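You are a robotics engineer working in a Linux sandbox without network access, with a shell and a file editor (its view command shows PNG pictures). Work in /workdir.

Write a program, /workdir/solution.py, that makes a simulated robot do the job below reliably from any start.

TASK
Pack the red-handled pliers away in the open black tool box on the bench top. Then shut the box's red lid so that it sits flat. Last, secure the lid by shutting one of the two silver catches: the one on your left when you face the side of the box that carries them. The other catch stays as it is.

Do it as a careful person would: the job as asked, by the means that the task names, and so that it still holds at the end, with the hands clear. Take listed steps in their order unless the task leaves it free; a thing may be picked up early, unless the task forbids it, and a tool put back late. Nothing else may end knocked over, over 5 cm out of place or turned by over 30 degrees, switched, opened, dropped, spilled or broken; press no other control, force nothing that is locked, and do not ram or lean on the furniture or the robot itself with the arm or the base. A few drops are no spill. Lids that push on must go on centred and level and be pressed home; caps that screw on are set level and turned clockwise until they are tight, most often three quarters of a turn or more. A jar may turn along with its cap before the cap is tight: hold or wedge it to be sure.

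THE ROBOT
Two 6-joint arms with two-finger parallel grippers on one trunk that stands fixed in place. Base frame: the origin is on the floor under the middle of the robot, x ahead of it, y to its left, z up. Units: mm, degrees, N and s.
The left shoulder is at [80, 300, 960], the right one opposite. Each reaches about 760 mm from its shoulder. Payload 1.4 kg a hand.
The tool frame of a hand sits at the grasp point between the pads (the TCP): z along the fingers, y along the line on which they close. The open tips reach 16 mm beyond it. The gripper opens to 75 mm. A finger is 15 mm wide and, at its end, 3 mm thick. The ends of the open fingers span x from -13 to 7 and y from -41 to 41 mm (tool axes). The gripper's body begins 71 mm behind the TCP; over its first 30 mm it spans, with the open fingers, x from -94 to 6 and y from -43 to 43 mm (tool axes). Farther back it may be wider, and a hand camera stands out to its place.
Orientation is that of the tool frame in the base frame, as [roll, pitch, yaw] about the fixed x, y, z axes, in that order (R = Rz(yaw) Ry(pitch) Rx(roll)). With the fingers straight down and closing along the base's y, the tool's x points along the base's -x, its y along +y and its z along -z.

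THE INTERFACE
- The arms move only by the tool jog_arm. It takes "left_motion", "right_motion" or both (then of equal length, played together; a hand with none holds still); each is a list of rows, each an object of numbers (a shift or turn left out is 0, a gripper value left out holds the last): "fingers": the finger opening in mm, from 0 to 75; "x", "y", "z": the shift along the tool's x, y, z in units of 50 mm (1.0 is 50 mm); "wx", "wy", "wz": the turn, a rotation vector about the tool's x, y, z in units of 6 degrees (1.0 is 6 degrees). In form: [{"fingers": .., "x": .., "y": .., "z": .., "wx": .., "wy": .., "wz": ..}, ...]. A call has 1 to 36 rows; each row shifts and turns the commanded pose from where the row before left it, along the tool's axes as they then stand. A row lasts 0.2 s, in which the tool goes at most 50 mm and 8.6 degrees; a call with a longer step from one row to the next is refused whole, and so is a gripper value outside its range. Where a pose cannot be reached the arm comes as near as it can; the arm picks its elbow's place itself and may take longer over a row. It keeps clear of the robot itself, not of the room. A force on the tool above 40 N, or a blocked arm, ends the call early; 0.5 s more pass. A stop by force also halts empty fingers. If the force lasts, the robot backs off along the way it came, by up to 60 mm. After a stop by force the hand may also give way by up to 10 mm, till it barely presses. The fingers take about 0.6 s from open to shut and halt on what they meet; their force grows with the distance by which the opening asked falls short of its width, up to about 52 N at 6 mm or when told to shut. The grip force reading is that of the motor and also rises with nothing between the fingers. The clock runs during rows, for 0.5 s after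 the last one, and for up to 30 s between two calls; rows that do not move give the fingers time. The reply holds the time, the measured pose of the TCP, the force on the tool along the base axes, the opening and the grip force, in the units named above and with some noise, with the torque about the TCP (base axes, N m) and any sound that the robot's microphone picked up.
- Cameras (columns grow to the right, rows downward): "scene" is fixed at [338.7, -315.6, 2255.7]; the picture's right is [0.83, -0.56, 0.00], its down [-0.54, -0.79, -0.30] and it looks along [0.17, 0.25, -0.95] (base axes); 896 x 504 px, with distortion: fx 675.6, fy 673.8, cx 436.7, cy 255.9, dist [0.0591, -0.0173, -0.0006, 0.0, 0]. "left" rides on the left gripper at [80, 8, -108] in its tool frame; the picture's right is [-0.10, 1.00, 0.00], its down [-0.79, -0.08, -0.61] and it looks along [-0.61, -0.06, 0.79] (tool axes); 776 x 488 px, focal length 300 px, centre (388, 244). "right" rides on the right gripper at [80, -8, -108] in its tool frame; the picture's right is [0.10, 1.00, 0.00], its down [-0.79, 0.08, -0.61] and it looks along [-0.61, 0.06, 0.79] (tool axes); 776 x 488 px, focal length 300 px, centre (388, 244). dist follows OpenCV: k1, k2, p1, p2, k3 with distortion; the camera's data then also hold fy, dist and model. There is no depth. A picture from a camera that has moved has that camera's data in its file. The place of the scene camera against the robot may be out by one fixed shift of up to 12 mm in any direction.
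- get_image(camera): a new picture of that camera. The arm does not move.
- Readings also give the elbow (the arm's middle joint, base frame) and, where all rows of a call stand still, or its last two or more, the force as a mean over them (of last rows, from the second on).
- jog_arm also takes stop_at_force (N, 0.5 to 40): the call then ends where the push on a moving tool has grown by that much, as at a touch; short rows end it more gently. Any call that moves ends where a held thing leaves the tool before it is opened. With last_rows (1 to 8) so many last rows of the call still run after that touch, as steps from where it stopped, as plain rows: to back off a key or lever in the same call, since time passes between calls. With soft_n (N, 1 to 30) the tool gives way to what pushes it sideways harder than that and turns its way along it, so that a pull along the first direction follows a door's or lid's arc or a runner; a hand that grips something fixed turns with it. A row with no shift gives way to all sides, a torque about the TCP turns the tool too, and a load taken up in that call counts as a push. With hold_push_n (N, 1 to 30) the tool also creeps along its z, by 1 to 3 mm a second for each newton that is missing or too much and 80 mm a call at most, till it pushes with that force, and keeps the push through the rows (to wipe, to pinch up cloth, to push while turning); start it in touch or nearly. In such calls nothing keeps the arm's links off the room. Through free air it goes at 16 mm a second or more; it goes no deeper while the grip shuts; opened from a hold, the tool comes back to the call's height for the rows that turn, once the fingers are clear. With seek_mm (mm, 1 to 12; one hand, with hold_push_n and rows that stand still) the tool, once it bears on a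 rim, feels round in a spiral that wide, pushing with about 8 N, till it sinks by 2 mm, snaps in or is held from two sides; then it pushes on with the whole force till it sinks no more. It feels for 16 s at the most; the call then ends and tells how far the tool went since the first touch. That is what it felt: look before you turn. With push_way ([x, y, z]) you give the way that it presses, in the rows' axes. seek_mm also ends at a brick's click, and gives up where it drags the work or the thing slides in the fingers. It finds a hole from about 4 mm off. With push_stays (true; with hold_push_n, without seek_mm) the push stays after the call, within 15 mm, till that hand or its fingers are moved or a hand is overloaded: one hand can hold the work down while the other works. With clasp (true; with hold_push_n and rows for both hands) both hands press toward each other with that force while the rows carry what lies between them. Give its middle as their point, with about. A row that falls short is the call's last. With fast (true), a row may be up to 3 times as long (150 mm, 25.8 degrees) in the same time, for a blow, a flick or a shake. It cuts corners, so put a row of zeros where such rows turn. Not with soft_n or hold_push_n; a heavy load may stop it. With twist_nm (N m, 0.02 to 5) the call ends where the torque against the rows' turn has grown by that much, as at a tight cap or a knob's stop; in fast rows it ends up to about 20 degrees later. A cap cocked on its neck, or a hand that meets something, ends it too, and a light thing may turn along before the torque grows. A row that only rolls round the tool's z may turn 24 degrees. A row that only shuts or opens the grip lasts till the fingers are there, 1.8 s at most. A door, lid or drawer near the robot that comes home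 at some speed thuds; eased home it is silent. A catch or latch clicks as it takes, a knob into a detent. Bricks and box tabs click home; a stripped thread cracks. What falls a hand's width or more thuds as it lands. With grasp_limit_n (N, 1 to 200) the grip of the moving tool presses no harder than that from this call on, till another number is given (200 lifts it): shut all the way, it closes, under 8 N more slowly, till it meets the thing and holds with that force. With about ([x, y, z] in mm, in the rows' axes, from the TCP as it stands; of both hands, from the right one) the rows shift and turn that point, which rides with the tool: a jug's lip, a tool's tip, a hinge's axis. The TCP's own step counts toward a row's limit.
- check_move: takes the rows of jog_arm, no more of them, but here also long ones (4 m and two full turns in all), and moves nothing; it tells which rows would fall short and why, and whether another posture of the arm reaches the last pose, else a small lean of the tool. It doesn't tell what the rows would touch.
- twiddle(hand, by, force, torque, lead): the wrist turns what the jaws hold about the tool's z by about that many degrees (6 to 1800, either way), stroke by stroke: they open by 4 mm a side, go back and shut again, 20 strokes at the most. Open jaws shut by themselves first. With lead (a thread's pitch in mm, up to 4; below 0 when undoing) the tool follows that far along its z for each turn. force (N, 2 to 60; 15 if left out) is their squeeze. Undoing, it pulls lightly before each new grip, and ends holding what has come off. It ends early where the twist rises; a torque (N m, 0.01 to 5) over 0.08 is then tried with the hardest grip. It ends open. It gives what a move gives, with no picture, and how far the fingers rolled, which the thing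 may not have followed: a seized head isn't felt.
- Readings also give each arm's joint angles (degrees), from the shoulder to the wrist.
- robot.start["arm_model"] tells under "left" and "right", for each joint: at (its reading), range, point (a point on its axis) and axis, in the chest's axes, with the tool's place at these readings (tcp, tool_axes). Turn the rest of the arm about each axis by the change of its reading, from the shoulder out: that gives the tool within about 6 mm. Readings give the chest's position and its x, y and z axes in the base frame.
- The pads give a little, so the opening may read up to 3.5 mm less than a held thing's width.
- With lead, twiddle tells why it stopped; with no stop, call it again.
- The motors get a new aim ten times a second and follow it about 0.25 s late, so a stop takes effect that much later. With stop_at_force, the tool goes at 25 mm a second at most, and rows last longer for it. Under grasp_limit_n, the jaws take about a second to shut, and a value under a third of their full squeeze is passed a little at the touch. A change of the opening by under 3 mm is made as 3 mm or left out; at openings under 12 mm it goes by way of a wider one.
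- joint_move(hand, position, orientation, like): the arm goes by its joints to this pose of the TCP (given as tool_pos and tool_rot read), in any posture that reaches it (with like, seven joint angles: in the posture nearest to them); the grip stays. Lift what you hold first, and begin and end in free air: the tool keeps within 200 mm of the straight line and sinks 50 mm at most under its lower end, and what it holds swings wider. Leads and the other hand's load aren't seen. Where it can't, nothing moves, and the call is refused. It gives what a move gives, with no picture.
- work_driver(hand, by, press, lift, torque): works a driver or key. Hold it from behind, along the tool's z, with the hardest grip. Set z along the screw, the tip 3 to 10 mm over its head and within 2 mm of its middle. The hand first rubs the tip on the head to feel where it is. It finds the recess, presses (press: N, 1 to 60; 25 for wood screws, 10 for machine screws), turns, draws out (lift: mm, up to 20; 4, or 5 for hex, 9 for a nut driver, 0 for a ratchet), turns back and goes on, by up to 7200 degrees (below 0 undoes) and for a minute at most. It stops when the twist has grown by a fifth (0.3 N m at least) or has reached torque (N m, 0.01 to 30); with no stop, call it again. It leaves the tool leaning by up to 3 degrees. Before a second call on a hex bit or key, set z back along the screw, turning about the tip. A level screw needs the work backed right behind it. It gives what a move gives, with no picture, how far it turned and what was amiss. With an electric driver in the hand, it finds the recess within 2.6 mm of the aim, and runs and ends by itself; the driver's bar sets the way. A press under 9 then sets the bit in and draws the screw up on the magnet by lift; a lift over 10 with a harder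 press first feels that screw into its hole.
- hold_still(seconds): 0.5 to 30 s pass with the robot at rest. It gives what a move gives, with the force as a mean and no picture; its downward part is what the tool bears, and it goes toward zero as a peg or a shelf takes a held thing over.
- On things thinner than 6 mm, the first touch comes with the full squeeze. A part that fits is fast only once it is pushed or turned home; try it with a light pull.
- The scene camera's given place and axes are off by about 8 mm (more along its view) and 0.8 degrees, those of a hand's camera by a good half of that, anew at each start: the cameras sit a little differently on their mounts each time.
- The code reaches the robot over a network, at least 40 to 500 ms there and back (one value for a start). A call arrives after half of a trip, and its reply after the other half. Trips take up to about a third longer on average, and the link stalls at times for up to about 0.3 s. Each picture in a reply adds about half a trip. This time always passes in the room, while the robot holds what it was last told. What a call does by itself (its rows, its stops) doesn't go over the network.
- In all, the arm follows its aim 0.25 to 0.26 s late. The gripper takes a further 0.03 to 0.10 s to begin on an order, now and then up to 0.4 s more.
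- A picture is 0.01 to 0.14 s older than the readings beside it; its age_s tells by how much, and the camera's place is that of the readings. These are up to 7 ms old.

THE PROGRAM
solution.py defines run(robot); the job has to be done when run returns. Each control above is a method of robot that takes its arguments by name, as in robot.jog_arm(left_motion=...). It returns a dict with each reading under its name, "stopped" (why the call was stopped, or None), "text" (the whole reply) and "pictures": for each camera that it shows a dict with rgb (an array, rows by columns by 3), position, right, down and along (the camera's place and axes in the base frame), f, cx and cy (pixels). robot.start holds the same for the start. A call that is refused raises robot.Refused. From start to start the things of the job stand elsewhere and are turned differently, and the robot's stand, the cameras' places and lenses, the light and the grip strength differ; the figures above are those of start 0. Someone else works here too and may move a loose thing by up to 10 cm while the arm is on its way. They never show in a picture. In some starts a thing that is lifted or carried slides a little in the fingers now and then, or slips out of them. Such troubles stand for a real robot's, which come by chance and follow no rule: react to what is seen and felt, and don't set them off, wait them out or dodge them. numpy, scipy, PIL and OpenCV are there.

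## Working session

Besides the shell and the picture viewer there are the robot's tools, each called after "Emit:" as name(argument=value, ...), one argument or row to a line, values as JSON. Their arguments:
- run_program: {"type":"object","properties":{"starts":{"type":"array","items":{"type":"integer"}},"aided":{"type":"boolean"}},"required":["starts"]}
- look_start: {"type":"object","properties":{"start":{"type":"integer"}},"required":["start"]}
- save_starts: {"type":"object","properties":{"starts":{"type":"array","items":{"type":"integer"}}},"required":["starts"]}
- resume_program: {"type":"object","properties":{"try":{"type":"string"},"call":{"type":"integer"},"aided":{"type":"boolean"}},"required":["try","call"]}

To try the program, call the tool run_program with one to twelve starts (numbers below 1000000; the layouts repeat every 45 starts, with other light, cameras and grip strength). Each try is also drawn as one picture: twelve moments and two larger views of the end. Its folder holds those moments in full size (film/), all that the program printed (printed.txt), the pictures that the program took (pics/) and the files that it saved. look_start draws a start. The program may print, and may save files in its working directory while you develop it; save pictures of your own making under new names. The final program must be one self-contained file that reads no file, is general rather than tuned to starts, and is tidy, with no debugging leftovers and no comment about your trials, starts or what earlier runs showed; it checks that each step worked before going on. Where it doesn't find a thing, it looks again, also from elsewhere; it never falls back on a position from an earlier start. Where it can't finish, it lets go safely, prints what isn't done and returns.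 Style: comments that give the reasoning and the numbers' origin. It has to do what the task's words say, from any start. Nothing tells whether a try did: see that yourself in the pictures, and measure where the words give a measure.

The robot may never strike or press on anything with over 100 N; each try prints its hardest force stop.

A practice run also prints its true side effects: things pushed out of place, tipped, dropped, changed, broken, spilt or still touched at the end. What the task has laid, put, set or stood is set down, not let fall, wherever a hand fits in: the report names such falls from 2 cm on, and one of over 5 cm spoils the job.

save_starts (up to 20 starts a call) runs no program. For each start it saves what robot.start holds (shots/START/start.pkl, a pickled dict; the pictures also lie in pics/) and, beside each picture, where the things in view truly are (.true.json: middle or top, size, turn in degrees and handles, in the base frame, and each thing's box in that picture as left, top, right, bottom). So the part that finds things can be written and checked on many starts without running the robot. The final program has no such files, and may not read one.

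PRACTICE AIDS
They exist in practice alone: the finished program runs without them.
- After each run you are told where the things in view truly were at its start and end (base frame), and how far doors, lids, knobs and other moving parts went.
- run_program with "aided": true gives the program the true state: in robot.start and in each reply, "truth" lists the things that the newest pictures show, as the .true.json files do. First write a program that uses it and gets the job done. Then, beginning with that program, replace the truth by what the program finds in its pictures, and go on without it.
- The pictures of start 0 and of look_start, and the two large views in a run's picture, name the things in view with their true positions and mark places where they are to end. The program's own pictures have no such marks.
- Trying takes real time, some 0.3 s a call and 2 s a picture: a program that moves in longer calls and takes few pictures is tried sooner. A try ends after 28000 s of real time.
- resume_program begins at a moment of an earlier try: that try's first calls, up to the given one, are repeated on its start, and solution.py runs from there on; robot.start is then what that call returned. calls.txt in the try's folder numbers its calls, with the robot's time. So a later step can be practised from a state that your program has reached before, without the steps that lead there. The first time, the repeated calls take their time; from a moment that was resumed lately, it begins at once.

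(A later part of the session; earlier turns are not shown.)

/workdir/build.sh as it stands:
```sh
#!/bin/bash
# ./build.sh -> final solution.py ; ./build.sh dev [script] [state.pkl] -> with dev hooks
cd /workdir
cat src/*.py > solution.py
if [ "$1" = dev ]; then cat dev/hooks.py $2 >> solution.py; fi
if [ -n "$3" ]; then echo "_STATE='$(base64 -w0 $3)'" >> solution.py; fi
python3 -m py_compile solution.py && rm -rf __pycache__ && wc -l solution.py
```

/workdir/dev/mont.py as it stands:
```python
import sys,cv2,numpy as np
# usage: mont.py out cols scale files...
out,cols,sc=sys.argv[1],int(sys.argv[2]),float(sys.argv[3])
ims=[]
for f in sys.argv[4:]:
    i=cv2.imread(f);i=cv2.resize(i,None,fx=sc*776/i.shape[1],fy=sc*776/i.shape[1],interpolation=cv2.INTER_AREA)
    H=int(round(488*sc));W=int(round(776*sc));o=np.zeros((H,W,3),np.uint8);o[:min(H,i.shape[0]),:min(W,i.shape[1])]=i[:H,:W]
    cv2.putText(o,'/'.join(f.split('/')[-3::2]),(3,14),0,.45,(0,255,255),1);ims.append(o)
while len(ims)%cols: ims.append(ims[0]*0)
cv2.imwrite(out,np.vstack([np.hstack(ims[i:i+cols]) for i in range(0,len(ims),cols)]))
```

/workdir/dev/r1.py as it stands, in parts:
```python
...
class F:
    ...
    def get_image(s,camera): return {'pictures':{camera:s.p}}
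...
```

Emit:
run_program(
  starts=[2047,2051,2055,2059,2065,2066,2067,2068,3031,3022,3034,3026],
)

```text
start 2047: the program ran to its end; ended at 302 s after 116 calls; force stops 0; side effects: none; picture: runs/089_start2047/film.png
truly, at the start (base frame, mm): pliers middle [670.0, -185.0, 868.0], turned -127.0 degrees; tool box top [707.0, 194.0, 863.0], turned 18.0 degrees; tool box lid middle [654.0, 361.0, 1078.0], turned to 105.0 degrees (shut 0.0, open 105.0); tool box left catch middle [643.0, 24.0, 939.0], turned to 90.0 degrees (shut 0.0, open 90.0); oily hose clamp middle [680.0, -376.0, 866.0], turned 0.0 degrees; oily hose clamp middle [680.0, -506.0, 866.0], turned 0.0 degrees; rubber mallet middle [650.0, 550.0, 889.0], turned -80.0 degrees; greasy bearing middle [600.0, -650.0, 866.0], turned 0.0 degrees; tool box middle [707.0, 194.0, 921.0], turned 18.0 degrees
truly, at the end (base frame, mm): tool box lid middle [708.0, 190.0, 1026.0], turned to -0.0 degrees (shut 0.0, open 105.0); tool box left catch middle [637.0, 45.0, 986.0], turned to 0.0 degrees (shut 0.0, open 90.0); rubber mallet middle [650.0, 550.0, 889.0], turned -80.0 degrees
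truly, parts that move: tool box lid turns from 0 (shut) to 105 (open) degrees: 105 at the start, -0 to 105 on the way, -0 at the end; tool box left catch turns from 0 (shut) to 90 (open) degrees: 90 at the start, -0 to 90 on the way, 0 at the end; tool box right catch turns from 0 (shut) to 90 (open) degrees: 90 at the start, 90 to 90 on the way, 90 at the end

start 2051: the program ran to its end; ended at 357 s after 128 calls; force stops 0; side effects: none; picture: runs/089_start2051/film.png
truly, at the start (base frame, mm): pliers middle [640.0, -294.0, 868.0], turned 38.0 degrees; tool box top [682.0, 5.0, 863.0], turned -17.0 degrees; tool box lid middle [733.0, 173.0, 1078.0], turned to 105.0 degrees (shut 0.0, open 105.0); tool box left catch middle [533.0, -100.0, 939.0], turned to 90.0 degrees (shut 0.0, open 90.0); rubber mallet middle [650.0, 450.0, 889.0], turned -80.0 degrees; oily hose clamp middle [680.0, -476.0, 866.0], turned 0.0 degrees; tool box right catch middle [748.0, -164.0, 939.0], turned to 90.0 degrees (shut 0.0, open 90.0); tool box middle [682.0, 5.0, 921.0], turned -17.0 degrees; oily hose clamp middle [680.0, -606.0, 866.0], turned 0.0 degrees
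truly, at the end (base frame, mm): tool box lid middle [681.0, 1.0, 1026.0], turned to -0.0 degrees (shut 0.0, open 105.0); tool box left catch middle [540.0, -78.0, 986.0], turned to 0.0 degrees (shut 0.0, open 90.0); rubber mallet middle [650.0, 450.0, 889.0], turned -80.0 degrees
truly, parts that move: tool box lid turns from 0 (shut) to 105 (open) degrees: 105 at the start, -0 to 105 on the way, -0 at the end; tool box left catch turns from 0 (shut) to 90 (open) degrees: 90 at the start, -0 to 90 on the way, 0 at the end; tool box right catch turns from 0 (shut) to 90 (open) degrees: 90 at the start, 90 to 90 on the way, 90 at the end

start 2055: the program ran to its end; ended at 302 s after 106 calls; force stops 0; side effects: none; picture: runs/089_start2055/film.png
truly, at the start (base frame, mm): pliers middle [561.0, -182.0, 868.0], turned -103.0 degrees; tool box top [714.0, 134.0, 863.0], turned -9.0 degrees; tool box lid middle [741.0, 307.0, 1078.0], turned to 105.0 degrees (shut 0.0, open 105.0); tool box left catch middle [581.0, 10.0, 939.0], turned to 90.0 degrees (shut 0.0, open 90.0); oily hose clamp middle [630.0, -426.0, 866.0], turned 0.0 degrees; rubber mallet middle [600.0, 500.0, 889.0], turned -80.0 degrees; oily hose clamp middle [630.0, -556.0, 866.0], turned 0.0 degrees; tool box middle [714.0, 134.0, 921.0], turned -9.0 degrees
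truly, at the end (base frame, mm): tool box lid middle [714.0, 130.0, 1026.0], turned to -0.0 degrees (shut 0.0, open 105.0); tool box left catch middle [585.0, 32.0, 986.0], turned to 0.0 degrees (shut 0.0, open 90.0); rubber mallet middle [600.0, 500.0, 889.0], turned -80.0 degrees; oily hose clamp middle [630.0, -426.0, 866.0], turned 0.0 degrees
truly, parts that move: tool box lid turns from 0 (shut) to 105 (open) degrees: 105 at the start, -0 to 105 on the way, -0 at the end; tool box left catch turns from 0 (shut) to 90 (open) degrees: 90 at the start, -0 to 90 on the way, 0 at the end; tool box right catch turns from 0 (shut) to 90 (open) degrees: 90 at the start, 90 to 90 on the way, 90 at the end; ultrasonic bath timer knob turns from 0 (shut) to 270 (open) degrees: 0 at the start, 0 to 0 on the way, 0 at the end

start 2059: the program ran to its end; ended at 286 s after 114 calls; force stops 0; side effects: none; picture: runs/089_start2059/film.png
truly, at the start (base frame, mm): pliers middle [592.0, -121.0, 868.0], turned -94.0 degrees; tool box top [667.0, 192.0, 863.0], turned -6.0 degrees; tool box lid middle [684.0, 367.0, 1078.0], turned to 105.0 degrees (shut 0.0, open 105.0); tool box left catch middle [541.0, 61.0, 939.0], turned to 90.0 degrees (shut 0.0, open 90.0); oily hose clamp middle [630.0, -376.0, 866.0], turned 0.0 degrees; oily hose clamp middle [630.0, -506.0, 866.0], turned 0.0 degrees; rubber mallet middle [600.0, 550.0, 889.0], turned -80.0 degrees; tool box middle [667.0, 192.0, 921.0], turned -6.0 degrees; greasy bearing middle [550.0, -650.0, 866.0], turned 0.0 degrees
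truly, at the end (base frame, mm): tool box lid middle [667.0, 188.0, 1026.0], turned to -0.0 degrees (shut 0.0, open 105.0); tool box left catch middle [544.0, 83.0, 986.0], turned to 0.0 degrees (shut 0.0, open 90.0); rubber mallet middle [600.0, 550.0, 889.0], turned -80.0 degrees; oily hose clamp middle [630.0, -376.0, 866.0], turned 0.0 degrees; oily hose clamp middle [630.0, -506.0, 866.0], turned 0.0 degrees; tool box middle [667.0, 192.0, 921.0], turned -6.0 degrees; greasy bearing middle [550.0, -650.0, 866.0], turned 0.0 degrees
truly, parts that move: tool box lid turns from 0 (shut) to 105 (open) degrees: 105 at the start, -0 to 105 on the way, -0 at the end; tool box left catch turns from 0 (shut) to 90 (open) degrees: 90 at the start, -0 to 90 on the way, 0 at the end; tool box right catch turns from 0 (shut) to 90 (open) degrees: 90 at the start, 90 to 90 on the way, 90 at the end; ultrasonic bath timer knob turns from 0 (shut) to 270 (open) degrees: 0 at the start, 0 to 0 on the way, 0 at the end

start 2065: the program ran to its end; ended at 595 s after 241 calls; force stops 1, the hardest at 40 N; side effects: none; picture: runs/089_start2065/film.png
truly, at the start (base frame, mm): pliers middle [704.0, -338.0, 868.0], turned 49.0 degrees; tool box top [699.0, -54.0, 863.0], turned 17.0 degrees; tool box lid middle [647.0, 114.0, 1078.0], turned to 105.0 degrees (shut 0.0, open 105.0); tool box left catch middle [634.0, -224.0, 939.0], turned to 90.0 degrees (shut 0.0, open 90.0); rubber mallet middle [600.0, 450.0, 889.0], turned -80.0 degrees; oily hose clamp middle [630.0, -476.0, 866.0], turned 0.0 degrees; oily hose clamp middle [630.0, -606.0, 866.0], turned 0.0 degrees; tool box middle [699.0, -54.0, 921.0], turned 17.0 degrees; steel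 angle bracket middle [810.0, 350.0, 885.0], turned -70.0 degrees
truly, at the end (base frame, mm): tool box lid middle [700.0, -59.0, 1026.0], turned to -0.0 degrees (shut 0.0, open 105.0); tool box left catch middle [628.0, -203.0, 986.0], turned to 0.0 degrees (shut 0.0, open 90.0); rubber mallet middle [600.0, 450.0, 889.0], turned -80.0 degrees; oily hose clamp middle [630.0, -476.0, 866.0], turned 0.0 degrees
truly, parts that move: tool box lid turns from 0 (shut) to 105 (open) degrees: 105 at the start, -0 to 105 on the way, -0 at the end; tool box left catch turns from 0 (shut) to 90 (open) degrees: 90 at the start, 0 to 90 on the way, 0 at the end; tool box right catch turns from 0 (shut) to 90 (open) degrees: 90 at the start, 90 to 90 on the way, 90 at the end; ultrasonic bath timer knob turns from 0 (shut) to 270 (open) degrees: 0 at the start, 0 to 0 on the way, 0 at the end; ultrasonic bath power button slides from 0 (shut) to 2 (open) mm: -0 at the start, -0 to -0 on the way, -0 at the end

start 2066: the program ran to its end; ended at 316 s after 122 calls; force stops 0; side effects: none; picture: runs/089_start2066/film.png
truly, at the start (base frame, mm): pliers middle [607.0, -90.0, 868.0], turned 132.0 degrees; tool box top [680.0, 187.0, 863.0], turned 9.0 degrees; tool box lid middle [652.0, 360.0, 1078.0], turned to 105.0 degrees (shut 0.0, open 105.0); tool box left catch middle [592.0, 28.0, 939.0], turned to 90.0 degrees (shut 0.0, open 90.0); oily hose clamp middle [630.0, -376.0, 866.0], turned 0.0 degrees; oily hose clamp middle [630.0, -506.0, 866.0], turned 0.0 degrees; rubber mallet middle [600.0, 550.0, 889.0], turned -80.0 degrees; greasy bearing middle [550.0, -650.0, 866.0], turned 0.0 degrees; tool box middle [680.0, 187.0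, 921.0], turned 9.0 degrees; greasy bearing middle [550.0, -710.0, 866.0], turned 0.0 degrees
truly, at the end (base frame, mm): tool box lid middle [681.0, 183.0, 1026.0], turned to -0.0 degrees (shut 0.0, open 105.0); tool box left catch middle [589.0, 50.0, 986.0], turned to 0.0 degrees (shut 0.0, open 90.0); oily hose clamp middle [630.0, -376.0, 866.0], turned 0.0 degrees; rubber mallet middle [600.0, 550.0, 889.0], turned -80.0 degrees; oily hose clamp middle [630.0, -506.0, 866.0], turned 0.0 degrees; greasy bearing middle [550.0, -650.0, 866.0], turned 0.0 degrees
truly, parts that move: tool box lid turns from 0 (shut) to 105 (open) degrees: 105 at the start, -0 to 105 on the way, -0 at the end; tool box left catch turns from 0 (shut) to 90 (open) degrees: 90 at the start, -0 to 90 on the way, 0 at the end; tool box right catch turns from 0 (shut) to 90 (open) degrees: 90 at the start, 90 to 90 on the way, 90 at the end; ultrasonic bath timer knob turns from 0 (shut) to 270 (open) degrees: 0 at the start, 0 to 0 on the way, 0 at the end; ultrasonic bath power button slides from 0 (shut) to 2 (open) mm: -0 at the start, -0 to -0 on the way, -0 at the end

start 2067: the program ran to its end; ended at 262 s after 98 calls; force stops 1, the hardest at 40 N; side effects: none; picture: runs/089_start2067/film.png
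truly, at the start (base frame, mm): pliers middle [615.0, -182.0, 868.0], turned 11.0 degrees; tool box top [695.0, 21.0, 863.0], turned -6.0 degrees; tool box lid middle [714.0, 195.0, 1078.0], turned to 105.0 degrees (shut 0.0, open 105.0); tool box left catch middle [568.0, -109.0, 939.0], turned to 90.0 degrees (shut 0.0, open 90.0); oily hose clamp middle [630.0, -326.0, 866.0], turned 0.0 degrees; oily hose clamp middle [630.0, -456.0, 866.0], turned 0.0 degrees; rubber mallet middle [600.0, 600.0, 889.0], turned -80.0 degrees; greasy bearing middle [550.0, -600.0, 866.0], turned 0.0 degrees; tool box middle [695.0, 21.0, 921.0], turned -6.0 degrees; tool box right catch middle [791.0, -133.0, 939.0], turned to 90.0 degrees (shut 0.0, open 90.0)
truly, at the end (base frame, mm): tool box lid middle [695.0, 17.0, 1026.0], turned to -0.0 degrees (shut 0.0, open 105.0); tool box left catch middle [571.0, -86.0, 986.0], turned to 0.0 degrees (shut 0.0, open 90.0); oily hose clamp middle [630.0, -326.0, 866.0], turned 0.0 degrees; rubber mallet middle [600.0, 600.0, 889.0], turned -80.0 degrees; greasy bearing middle [550.0, -600.0, 866.0], turned 0.0 degrees; greasy bearing middle [550.0, -660.0, 866.0], turned 0.0 degrees
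truly, parts that move: tool box lid turns from 0 (shut) to 105 (open) degrees: 105 at the start, -0 to 105 on the way, -0 at the end; tool box left catch turns from 0 (shut) to 90 (open) degrees: 90 at the start, -0 to 90 on the way, 0 at the end; tool box right catch turns from 0 (shut) to 90 (open) degrees: 90 at the start, 90 to 90 on the way, 90 at the end; ultrasonic bath timer knob turns from 0 (shut) to 270 (open) degrees: 0 at the start, 0 to 0 on the way, 0 at the end

start 2068: the program ran to its end; ended at 271 s after 103 calls; force stops 0; side effects: none; picture: runs/089_start2068/film.png
truly, at the start (base frame, mm): pliers middle [655.0, -310.0, 868.0], turned -172.0 degrees; tool box top [689.0, -13.0, 863.0], turned 5.0 degrees; tool box lid middle [673.0, 162.0, 1078.0], turned to 105.0 degrees (shut 0.0, open 105.0); tool box left catch middle [590.0, -165.0, 939.0], turned to 90.0 degrees (shut 0.0, open 90.0); rubber mallet middle [600.0, 500.0, 889.0], turned -80.0 degrees; oily hose clamp middle [630.0, -426.0, 866.0], turned 0.0 degrees; oily hose clamp middle [630.0, -556.0, 866.0], turned 0.0 degrees; tool box middle [689.0, -13.0, 921.0], turned 5.0 degrees; steel angle bracket middle [810.0, 363.0, 885.0], turned -70.0 degrees; greasy bearing middle [550.0, -700.0, 866.0], turned 0.0 degrees; tool box right catch middle [813.0, -145.0, 939.0], turned to 90.0 degrees (shut 0.0, open 90.0)
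truly, at the end (base frame, mm): tool box lid middle [689.0, -17.0, 1026.0], turned to -0.0 degrees (shut 0.0, open 105.0); tool box left catch middle [588.0, -143.0, 986.0], turned to 0.0 degrees (shut 0.0, open 90.0); rubber mallet middle [600.0, 500.0, 889.0], turned -80.0 degrees; oily hose clamp middle [630.0, -426.0, 866.0], turned 0.0 degrees
truly, parts that move: tool box lid turns from 0 (shut) to 105 (open) degrees: 105 at the start, -0 to 105 on the way, -0 at the end; tool box left catch turns from 0 (shut) to 90 (open) degrees: 90 at the start, -0 to 90 on the way, 0 at the end; tool box right catch turns from 0 (shut) to 90 (open) degrees: 90 at the start, 90 to 90 on the way, 90 at the end; ultrasonic bath timer knob turns from 0 (shut) to 270 (open) degrees: 0 at the start, 0 to 0 on the way, 0 at the end; spray bottle trigger turns from 0 (shut) to 20 (open) degrees: -0 at the start, -0 to -0 on the way, -0 at the end; ultrasonic bath power button slides from 0 (shut) to 2 (open) mm: -0 at the start, -0 to -0 on the way, -0 at the end

start 3031: the program ran to its end; ended at 248 s after 94 calls; force stops 0; side effects: none; picture: runs/089_start3031/film.png
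truly, at the start (base frame, mm): pliers middle [578.0, -380.0, 868.0], turned -1.0 degrees; tool box top [675.0, -14.0, 863.0], turned -26.0 degrees; tool box lid middle [753.0, 143.0, 1078.0], turned to 105.0 degrees (shut 0.0, open 105.0); tool box left catch middle [511.0, -92.0, 939.0], turned to 90.0 degrees (shut 0.0, open 90.0); rubber mallet middle [600.0, 450.0, 889.0], turned -80.0 degrees; greasy bearing middle [550.0, -750.0, 866.0], turned 0.0 degrees; oily hose clamp middle [630.0, -606.0, 866.0], turned 0.0 degrees; oily hose clamp middle [630.0, -476.0, 866.0], turned 0.0 degrees; greasy bearing middle [550.0, -810.0, 866.0], turned 0.0 degrees; steel angle bracket middle [810.0, 360.0, 885.0], turned -70.0 degrees; tool box middle [675.0, -14.0, 921.0], turned -26.0 degrees
truly, at the end (base frame, mm): tool box lid middle [674.0, -17.0, 1026.0], turned to -0.0 degrees (shut 0.0, open 105.0); tool box left catch middle [521.0, -72.0, 986.0], turned to 0.0 degrees (shut 0.0, open 90.0); rubber mallet middle [600.0, 450.0, 889.0], turned -80.0 degrees; oily hose clamp middle [630.0, -476.0, 866.0], turned 0.0 degrees
truly, parts that move: tool box lid turns from 0 (shut) to 105 (open) degrees: 105 at the start, -0 to 105 on the way, -0 at the end; tool box left catch turns from 0 (shut) to 90 (open) degrees: 90 at the start, -0 to 90 on the way, 0 at the end; tool box right catch turns from 0 (shut) to 90 (open) degrees: 90 at the start, 90 to 90 on the way, 90 at the end

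start 3022: the program ran to its end; ended at 383 s after 143 calls; force stops 0; side effects: none; picture: runs/089_start3022/film.png
truly, at the start (base frame, mm): pliers middle [759.0, -294.0, 868.0], turned 150.0 degrees; tool box top [717.0, 66.0, 863.0], turned -9.0 degrees; tool box lid middle [746.0, 239.0, 1078.0], turned to 105.0 degrees (shut 0.0, open 105.0); tool box left catch middle [583.0, -57.0, 939.0], turned to 90.0 degrees (shut 0.0, open 90.0); rubber mallet middle [600.0, 400.0, 889.0], turned -80.0 degrees; oily hose clamp middle [630.0, -526.0, 866.0], turned 0.0 degrees; tool box middle [717.0, 66.0, 921.0], turned -9.0 degrees; oily hose clamp middle [630.0, -656.0, 866.0], turned 0.0 degrees
truly, at the end (base frame, mm): pliers middle [680.0, -232.0, 868.0], turned 177.0 degrees; tool box top [717.0, 66.0, 863.0], turned -9.0 degrees; tool box lid middle [746.0, 239.0, 1078.0], turned to 105.0 degrees (shut 0.0, open 105.0); tool box left catch middle [583.0, -57.0, 939.0], turned to 90.0 degrees (shut 0.0, open 90.0); rubber mallet middle [600.0, 400.0, 889.0], turned -80.0 degrees; oily hose clamp middle [630.0, -526.0, 866.0], turned 0.0 degrees
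truly, parts that move: tool box lid turns from 0 (shut) to 105 (open) degrees: 105 at the start, 105 to 105 on the way, 105 at the end; tool box left catch turns from 0 (shut) to 90 (open) degrees: 90 at the start, 90 to 90 on the way, 90 at the end; tool box right catch turns from 0 (shut) to 90 (open) degrees: 90 at the start, 90 to 90 on the way, 90 at the end; ultrasonic bath timer knob turns from 0 (shut) to 270 (open) degrees: 0 at the start, 0 to 0 on the way, 0 at the end
Not done: packing the pliers, shutting the lid, shutting the left catch; the left arm was stopped on its way.

start 3034: the program ran to its end; ended at 357 s after 131 calls; force stops 1, the hardest at 40 N; side effects: none; picture: runs/089_start3034/film.png
truly, at the start (base frame, mm): pliers middle [759.0, -187.0, 868.0], turned 122.0 degrees; tool box top [682.0, 131.0, 863.0], turned 22.0 degrees; tool box lid middle [617.0, 294.0, 1078.0], turned to 105.0 degrees (shut 0.0, open 105.0); tool box left catch middle [630.0, -43.0, 939.0], turned to 90.0 degrees (shut 0.0, open 90.0); oily hose clamp middle [630.0, -376.0, 866.0], turned 0.0 degrees; oily hose clamp middle [630.0, -506.0, 866.0], turned 0.0 degrees; rubber mallet middle [600.0, 550.0, 889.0], turned -80.0 degrees; tool box middle [682.0, 131.0, 921.0], turned 22.0 degrees
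truly, at the end (base frame, mm): tool box lid middle [684.0, 127.0, 1026.0], turned to -0.0 degrees (shut 0.0, open 105.0); tool box left catch middle [622.0, -22.0, 986.0], turned to 0.0 degrees (shut 0.0, open 90.0); oily hose clamp middle [630.0, -376.0, 866.0], turned 0.0 degrees; rubber mallet middle [600.0, 550.0, 889.0], turned -80.0 degrees; oily hose clamp middle [630.0, -506.0, 866.0], turned 0.0 degrees; greasy bearing middle [550.0, -650.0, 866.0], turned 0.0 degrees
truly, parts that move: tool box lid turns from 0 (shut) to 105 (open) degrees: 105 at the start, -0 to 105 on the way, -0 at the end; tool box left catch turns from 0 (shut) to 90 (open) degrees: 90 at the start, -0 to 90 on the way, 0 at the end; tool box right catch turns from 0 (shut) to 90 (open) degrees: 90 at the start, 90 to 90 on the way, 90 at the end

start 3026: the program ran to its end; ended at 299 s after 119 calls; force stops 0; side effects: none; picture: runs/089_start3026/film.png
truly, at the start (base frame, mm): pliers middle [594.0, -200.0, 868.0], turned -58.0 degrees; tool box top [685.0, 46.0, 863.0], turned 0.0 degrees; tool box lid middle [685.0, 221.0, 1078.0], turned to 105.0 degrees (shut 0.0, open 105.0); tool box left catch middle [573.0, -97.0, 939.0], turned to 90.0 degrees (shut 0.0, open 90.0); rubber mallet middle [650.0, 500.0, 889.0], turned -80.0 degrees; oily hose clamp middle [680.0, -426.0, 866.0], turned 0.0 degrees; tool box middle [685.0, 46.0, 921.0], turned 0.0 degrees; oily hose clamp middle [680.0, -556.0, 866.0], turned 0.0 degrees
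truly, at the end (base frame, mm): tool box lid middle [685.0, 42.0, 1026.0], turned to -0.0 degrees (shut 0.0, open 105.0); tool box left catch middle [573.0, -75.0, 986.0], turned to 0.0 degrees (shut 0.0, open 90.0); rubber mallet middle [650.0, 500.0, 889.0], turned -80.0 degrees
truly, parts that move: tool box lid turns from 0 (shut) to 105 (open) degrees: 105 at the start, -0 to 105 on the way, -0 at the end; tool box left catch turns from 0 (shut) to 90 (open) degrees: 90 at the start, -0 to 90 on the way, 0 at the end; tool box right catch turns from 0 (shut) to 90 (open) degrees: 90 at the start, 90 to 90 on the way, 90 at the end
```

```bash
cd /workdir
for s in 3022 2065; do echo == $s; awk '{printf "%s:%s%s ", $1, int($2), substr($4,1,2)}' runs/089_start$s/calls.txt; echo; ls runs/089_start$s/pics | grep png | sed 's/.png//' | tr '\n' ' '; echo; done
```

```text
== 3022
1:0ge 2:4jo 3:6jo 4:6ge 5:9jo 6:11jo 7:14jo 8:14ge 9:17jo 10:17ge 11:24jo 12:24ge 13:31jo 14:33jo 15:36jo 16:37ge 17:43jo 18:43ge 19:47jo 20:47ge 21:58jo 22:59ge 23:66jo 24:66ge 25:70jo 26:73jo 27:76jo 28:78jo 29:81jo 30:83jo 31:85jo 32:90jo 33:90ge 34:93jo 35:98jo 36:98ge 37:103jo 38:105jo 39:107jo 40:109jo 41:111jo 42:113jo 43:115jo 44:117jo 45:119jo 46:122jo 47:127jo 48:133jo 49:134ge 50:141jo 51:144jo 52:146jo 53:152jo 54:152ge 55:154ge 56:157jo 57:157ge 58:159ge 59:162jo 60:162ge 61:164ge 62:170jo 63:170jo 64:174jo 65:175jo 66:179jo 67:179ge 68:182jo 69:183jo 70:185jo 71:186jo 72:187jo 73:190jo 74:197jo 75:197ge 76:206jo 77:208jo 78:214jo 79:214ge 80:216ge 81:223jo 82:223ge 83:226jo 84:227jo 85:229jo 86:230jo 87:231jo 88:234jo 89:241jo 90:241ge 91:250jo 92:252jo 93:257jo 94:258ge 95:260ge 96:266jo 97:267jo 98:268jo 99:269jo 100:271jo 101:273jo 102:275jo 103:276jo 104:283jo 105:283ge 106:292jo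 107:294jo 108:300jo 109:300ge 110:302ge 111:309jo 112:310jo 113:315jo 114:316jo 115:321jo 116:322jo 117:325jo 118:326jo 119:334jo 120:334ge 121:340jo 122:340ge 123:342ge 124:344jo 125:346jo 126:348jo 127:349jo 128:351jo 129:353jo 130:355jo 131:356jo 132:358jo 133:360jo 134:362jo 135:364jo 136:366jo 137:367jo 138:369jo 139:371jo 140:376jo 141:377jo 142:380jo 143:383jo 
000_left 000_right 000_scene 001_scene 005_scene 010_left 012_left 015_left 021_right 024_right 026_right 029_scene 032_right 044_right 048_right 065_right 072_right 073_left 075_right 076_left 079_right 080_left 087_left 097_scene 102_right 103_left 106_left 115_scene 120_right 121_left 132_scene 137_right 138_left 150_scene 152_right 153_right 
== 2065
1:0ge 2:4jo 3:6jo 4:6ge 5:8jo 6:10jo 7:13jo 8:13ge 9:18jo 10:18ge 11:23jo 12:24ge 13:29jo 14:31jo 15:34jo 16:34ge 17:40jo 18:40ge 19:46jo 20:46ge 21:61jo 22:61ge 23:68jo 24:68ge 25:72jo 26:78jo 27:79jo 28:81jo 29:83jo 30:86jo 31:88jo 32:90jo 33:95jo 34:95ge 35:100jo 36:104jo 37:105jo 38:107jo 39:109jo 40:112jo 41:114jo 42:116jo 43:124jo 44:124ge 45:127jo 46:131jo 47:133jo 48:135jo 49:137jo 50:139jo 51:140jo 52:142jo 53:143jo 54:147jo 55:147ge 56:150jo 57:154jo 58:157jo 59:158jo 60:161jo 61:163jo 62:165jo 63:170jo 64:170ge 65:173jo 66:177jo 67:179jo 68:181jo 69:185jo 70:187jo 71:189jo 72:194jo 73:194ge 74:197jo 75:201jo 76:202jo 77:204jo 78:206jo 79:209jo 80:212jo 81:214jo 82:218jo 83:218ge 84:221jo 85:225jo 86:226jo 87:228jo 88:230jo 89:232jo 90:234jo 91:236jo 92:240jo 93:240ge 94:243jo 95:247jo 96:248jo 97:250jo 98:252jo 99:254jo 100:256jo 101:258jo 102:260jo 103:262jo 104:264jo 105:268jo 106:268ge 107:271jo 108:275jo 109:277jo 110:278jo 111:281jo 112:282jo 113:285jo 114:287jo 115:289jo 116:294jo 117:294ge 118:297jo 119:302jo 120:303jo 121:306jo 122:307jo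 123:310jo 124:312jo 125:314jo 126:318jo 127:318ge 128:321jo 129:325jo 130:326jo 131:328jo 132:330jo 133:332jo 134:334jo 135:336jo 136:340jo 137:340ge 138:343jo 139:348jo 140:349jo 141:351jo 142:352jo 143:355jo 144:356jo 145:359jo 146:361jo 147:363jo 148:364jo 149:367jo 150:370jo 151:370ge 152:384jo 153:384ge 154:387jo 155:391jo 156:393jo 157:395jo 158:396jo 159:399jo 160:401jo 161:403jo 162:407jo 163:407ge 164:411jo 165:415jo 166:415ge 167:417jo 168:418jo 169:420jo 170:422jo 171:423jo 172:426jo 173:427jo 174:429jo 175:432jo 176:440jo 177:440ge 178:441ge 179:443jo 180:445jo 181:447jo 182:449jo 183:451jo 184:454jo 185:455jo 186:458jo 187:459jo 188:461jo 189:463jo 190:469jo 191:474jo 192:474ge 193:478jo 194:479jo 195:486jo 196:486ge 197:486ge 198:489jo 199:495jo 200:495ge 201:497jo 202:498jo 203:500jo 204:503jo 205:509jo 206:511jo 207:514jo 208:516jo 209:517jo 210:518jo 211:521jo 212:527jo 213:532jo 214:532ge 215:532ge 216:536jo 217:540jo 218:540ge 219:542jo 220:545jo 221:547jo 222:551jo 223:551ge 224:554jo 225:558jo 226:560jo 227:562jo 228:565jo 229:567jo 230:569jo 231:571jo 232:574jo 233:578jo 234:580jo 235:582jo 236:583jo 237:586jo 238:587jo 239:590jo 240:591jo 241:595jo 
000_left 000_right 000_scene 001_scene 005_scene 010_left 013_left 016_left 021_right 025_right 028_right 031_scene 034_right 047_right 061_right 075_right 086_right 097_right 109_right 121_right 136_right 149_right 160_right 171_right 187_scene 189_right 200_right 204_right 216_right 217_right 232_right 236_left 237_left 241_left 256_left 257_left 260_left 266_right 
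```

View /workdir/runs/089_start3022/film.png

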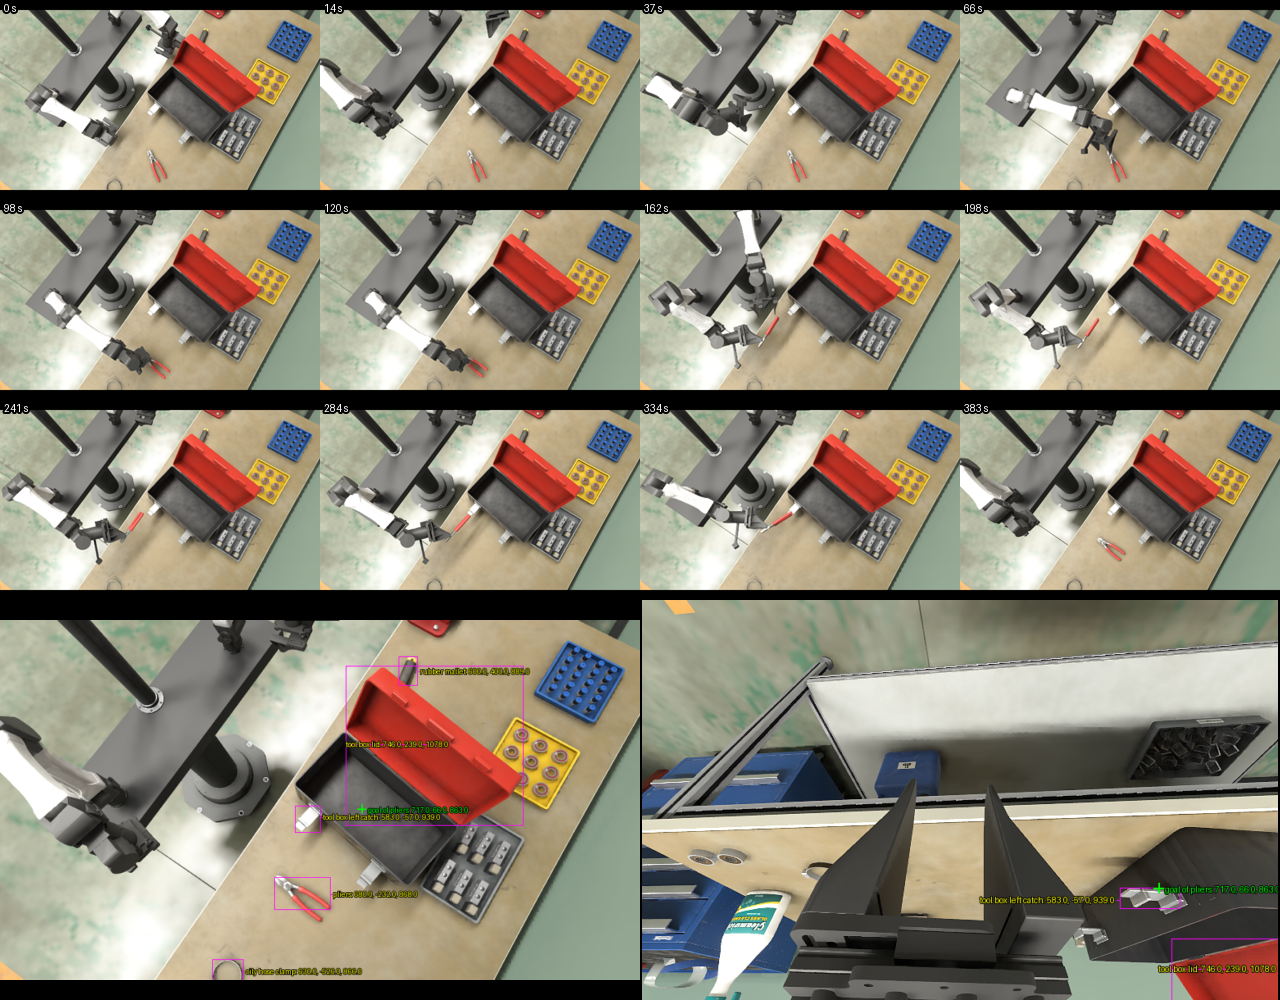

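View /workdir/runs/089_start2065/film.png

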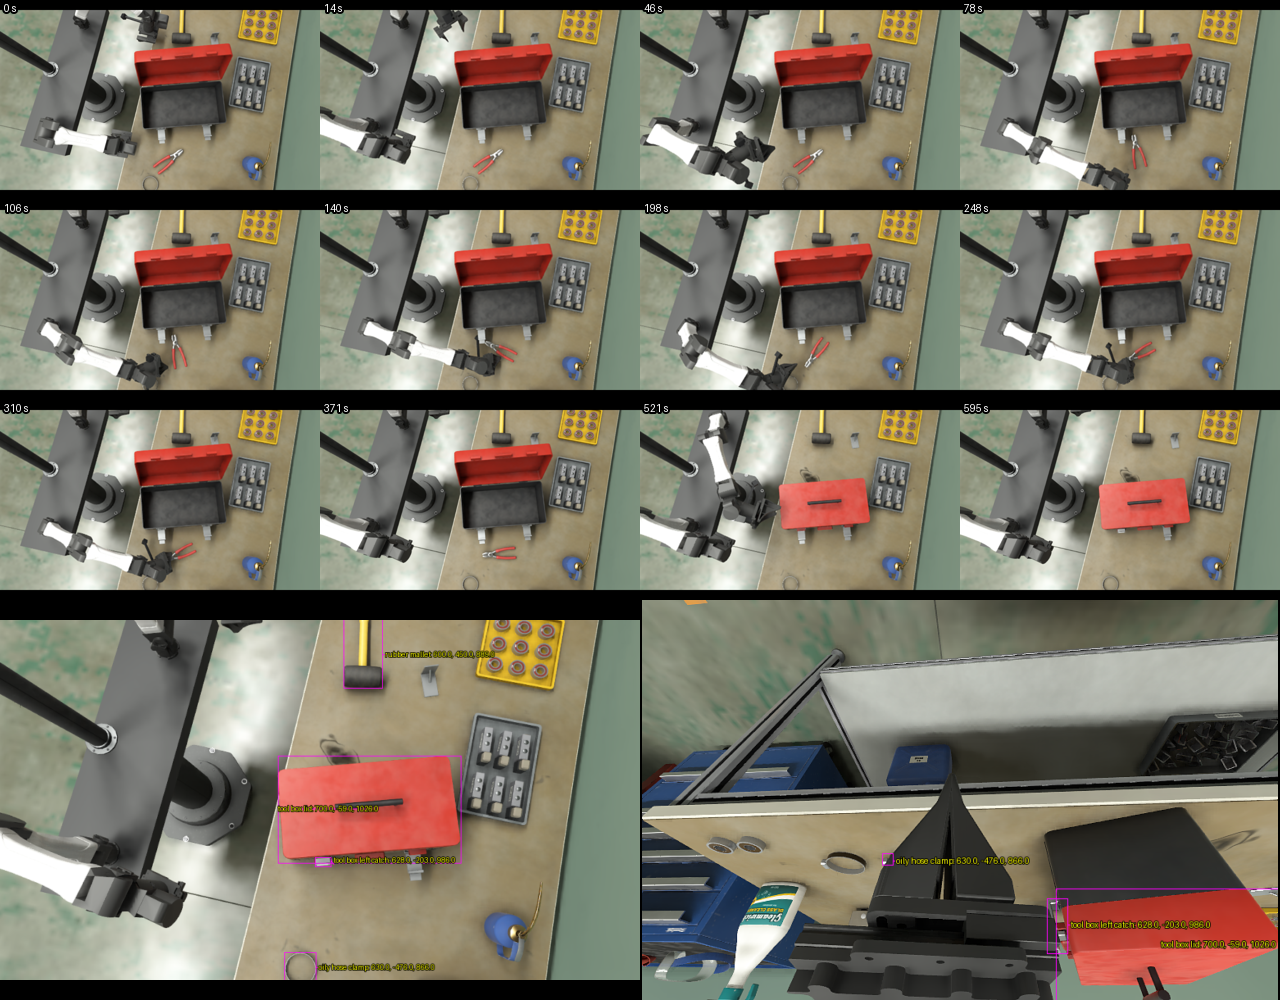

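```bash
cd /workdir && cat > dev/probe.py <<'EOF'
def run(robot):
    print('\n'.join(l for l in robot.start['text'].split('\n') if not any(k in l for k in ('moment','chest','grip_force','elbow','stops so far'))))
    robot.get_image(camera='scene')
EOF
cp dev/probe.py solution.py; python3 dev/mont.py pics/q2065.png 4 0.55 runs/089_start2065/pics/{034,047,061,075,086,097,109,121,136,149,160,171,189,200,204}_right.png
```

```text
(no output)
```

Emit:
resume_program(
  try="089_start3022",
  call=62,
  aided=true,
)

```text
start 3022: the program ran to its end; ended at 170 s after 1 calls; force stops 0; side effects: pliers is still touched; pliers/arm is still touched; picture: runs/090_start3022/film.png
truly, at the start (base frame, mm): pliers middle [759.0, -294.0, 868.0], turned 150.0 degrees; tool box top [717.0, 66.0, 863.0], turned -9.0 degrees; tool box lid middle [746.0, 239.0, 1078.0], turned to 105.0 degrees (shut 0.0, open 105.0); tool box left catch middle [583.0, -57.0, 939.0], turned to 90.0 degrees (shut 0.0, open 90.0); rubber mallet middle [600.0, 400.0, 889.0], turned -80.0 degrees; oily hose clamp middle [630.0, -526.0, 866.0], turned 0.0 degrees; tool box middle [717.0, 66.0, 921.0], turned -9.0 degrees; oily hose clamp middle [630.0, -656.0, 866.0], turned 0.0 degrees
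truly, at the end (base frame, mm): pliers middle [552.0, -228.0, 998.0], turned -89.0 degrees; tool box top [717.0, 66.0, 863.0], turned -9.0 degrees; tool box lid middle [746.0, 239.0, 1078.0], turned to 105.0 degrees (shut 0.0, open 105.0); tool box left catch middle [583.0, -57.0, 939.0], turned to 90.0 degrees (shut 0.0, open 90.0); tool box right catch middle [804.0, -93.0, 939.0], turned to 90.0 degrees (shut 0.0, open 90.0); oily hose clamp middle [630.0, -526.0, 866.0], turned 0.0 degrees; tool box middle [717.0, 66.0, 921.0], turned -9.0 degrees
truly, parts that move: tool box lid turns from 0 (shut) to 105 (open) degrees: 105 at the start, 105 to 105 on the way, 105 at the end; tool box left catch turns from 0 (shut) to 90 (open) degrees: 90 at the start, 90 to 90 on the way, 90 at the end; tool box right catch turns from 0 (shut) to 90 (open) degrees: 90 at the start, 90 to 90 on the way, 90 at the end
clock: 170.0
left_tool_pos: [567.7, -153.3, 1089.5]
left_tool_rot: [81.6, -3.9, 13.2]
left_wrist_force: [-1.9, 0.2, 5.0]
left_width: 74.8
left_joint angles: [35.2, 48.0, 0.0, 76.3, -45.6, 48.4, -86.4]
right_tool_pos: [552.0, -285.7, 1000.0]
right_tool_rot: [-97.0, 5.8, -43.7]
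right_wrist_force: [0.0, 1.2, -2.3]
right_width: 22.7
right_joint angles: [-12.4, 17.2, 0.0, 129.0, -42.7, 31.3, -95.8]
left joints allow a turn about the tool's z of: [30.0, -200.0]
```

Emit:
resume_program(
  try="089_start3022",
  call=68,
  aided=true,
)

```text
start 3022: the program ran to its end; ended at 183 s after 1 calls; force stops 0; side effects: pliers is still touched; pliers/arm is still touched; picture: runs/091_start3022/film.png
truly, at the start (base frame, mm): pliers middle [759.0, -294.0, 868.0], turned 150.0 degrees; tool box top [717.0, 66.0, 863.0], turned -9.0 degrees; tool box lid middle [746.0, 239.0, 1078.0], turned to 105.0 degrees (shut 0.0, open 105.0); tool box left catch middle [583.0, -57.0, 939.0], turned to 90.0 degrees (shut 0.0, open 90.0); rubber mallet middle [600.0, 400.0, 889.0], turned -80.0 degrees; oily hose clamp middle [630.0, -526.0, 866.0], turned 0.0 degrees; tool box middle [717.0, 66.0, 921.0], turned -9.0 degrees; oily hose clamp middle [630.0, -656.0, 866.0], turned 0.0 degrees
truly, at the end (base frame, mm): pliers middle [561.0, -247.0, 1002.0], turned -93.0 degrees; tool box top [717.0, 66.0, 863.0], turned -9.0 degrees; tool box lid middle [746.0, 239.0, 1078.0], turned to 105.0 degrees (shut 0.0, open 105.0); tool box left catch middle [583.0, -57.0, 939.0], turned to 90.0 degrees (shut 0.0, open 90.0); tool box right catch middle [804.0, -93.0, 939.0], turned to 90.0 degrees (shut 0.0, open 90.0); oily hose clamp middle [630.0, -526.0, 866.0], turned 0.0 degrees; tool box middle [717.0, 66.0, 921.0], turned -9.0 degrees; oily hose clamp middle [630.0, -656.0, 866.0], turned 0.0 degrees
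truly, parts that move: tool box lid turns from 0 (shut) to 105 (open) degrees: 105 at the start, 105 to 105 on the way, 105 at the end; tool box left catch turns from 0 (shut) to 90 (open) degrees: 90 at the start, 90 to 90 on the way, 90 at the end; tool box right catch turns from 0 (shut) to 90 (open) degrees: 90 at the start, 90 to 90 on the way, 90 at the end
clock: 182.1
left_tool_pos: [591.6, -177.1, 1048.7]
left_tool_rot: [85.7, 1.3, 14.6]
left_wrist_force: [-5.4, 7.8, 1.7]
left_width: 74.8
left_joint angles: [36.3, 56.5, 0.0, 64.8, -36.8, 51.1, -85.2]
right_tool_pos: [556.0, -300.4, 1004.6]
right_tool_rot: [-96.5, 3.9, -46.7]
right_wrist_force: [-0.7, -1.4, -3.0]
right_width: 23.0
right_joint angles: [-13.4, 17.2, 0.0, 129.2, -44.7, 33.4, -95.9]
left joints allow a turn about the tool's z of: [30.0, -120.0]
```

Emit:
resume_program(
  try="089_start3022",
  call=96,
  aided=true,
)

```text
start 3022: the program ran to its end; ended at 266 s after 1 calls; force stops 0; side effects: pliers is still touched; pliers/arm is still touched; picture: runs/092_start3022/film.png
truly, at the start (base frame, mm): pliers middle [759.0, -294.0, 868.0], turned 150.0 degrees; tool box top [717.0, 66.0, 863.0], turned -9.0 degrees; tool box lid middle [746.0, 239.0, 1078.0], turned to 105.0 degrees (shut 0.0, open 105.0); tool box left catch middle [583.0, -57.0, 939.0], turned to 90.0 degrees (shut 0.0, open 90.0); rubber mallet middle [600.0, 400.0, 889.0], turned -80.0 degrees; oily hose clamp middle [630.0, -526.0, 866.0], turned 0.0 degrees; tool box middle [717.0, 66.0, 921.0], turned -9.0 degrees; oily hose clamp middle [630.0, -656.0, 866.0], turned 0.0 degrees
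truly, at the end (base frame, mm): pliers middle [580.0, -198.0, 1021.0], turned -99.0 degrees; tool box top [717.0, 66.0, 863.0], turned -9.0 degrees; tool box lid middle [746.0, 239.0, 1078.0], turned to 105.0 degrees (shut 0.0, open 105.0); tool box left catch middle [583.0, -57.0, 939.0], turned to 90.0 degrees (shut 0.0, open 90.0); tool box right catch middle [804.0, -93.0, 939.0], turned to 90.0 degrees (shut 0.0, open 90.0); tool box middle [717.0, 66.0, 921.0], turned -9.0 degrees; oily hose clamp middle [630.0, -526.0, 866.0], turned 0.0 degrees; oily hose clamp middle [630.0, -656.0, 866.0], turned 0.0 degrees
truly, parts that move: tool box lid turns from 0 (shut) to 105 (open) degrees: 105 at the start, 105 to 105 on the way, 105 at the end; tool box left catch turns from 0 (shut) to 90 (open) degrees: 90 at the start, 90 to 90 on the way, 90 at the end; tool box right catch turns from 0 (shut) to 90 (open) degrees: 90 at the start, 90 to 90 on the way, 90 at the end
clock: 266.0
left_tool_pos: [586.5, -130.5, 1101.0]
left_tool_rot: [88.8, 8.9, 15.5]
left_wrist_force: [-3.5, 2.6, 2.1]
left_width: 74.8
left_joint angles: [32.7, 43.3, 0.0, 71.9, -26.8, 48.3, -80.1]
right_tool_pos: [570.7, -251.0, 1029.0]
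right_tool_rot: [-106.0, 15.8, -46.8]
right_wrist_force: [0.1, 0.4, -1.5]
right_width: 23.0
right_joint angles: [-5.9, 12.6, 0.0, 114.9, -12.7, 39.2, -93.3]
left joints allow a turn about the tool's z of: [30.0, -190.0]
```

```bash
cd /workdir && ./build.sh && md5sum solution.py; for r in $(ls -d runs/09[0-9]_start3022); do echo $r; cat $r/printed.txt; done | head -5; python3 dev/mont.py pics/q3022.png 3 0.7 runs/089_start3022/pics/{073,076,080,087,103,106}_left.png $(for r in $(ls -d runs/09[0-9]_start3022); do ls $r/pics/*_scene.png | tail -1; done)
```

```text
1905 solution.py
e1688d94f6c6a89df7d53eb5fed2b774  solution.py
runs/090_start3022
clock: 170.0
left_tool_pos: [567.7, -153.3, 1089.5]
left_tool_rot: [81.6, -3.9, 13.2]
left_wrist_force: [-1.9, 0.2, 5.0]
```

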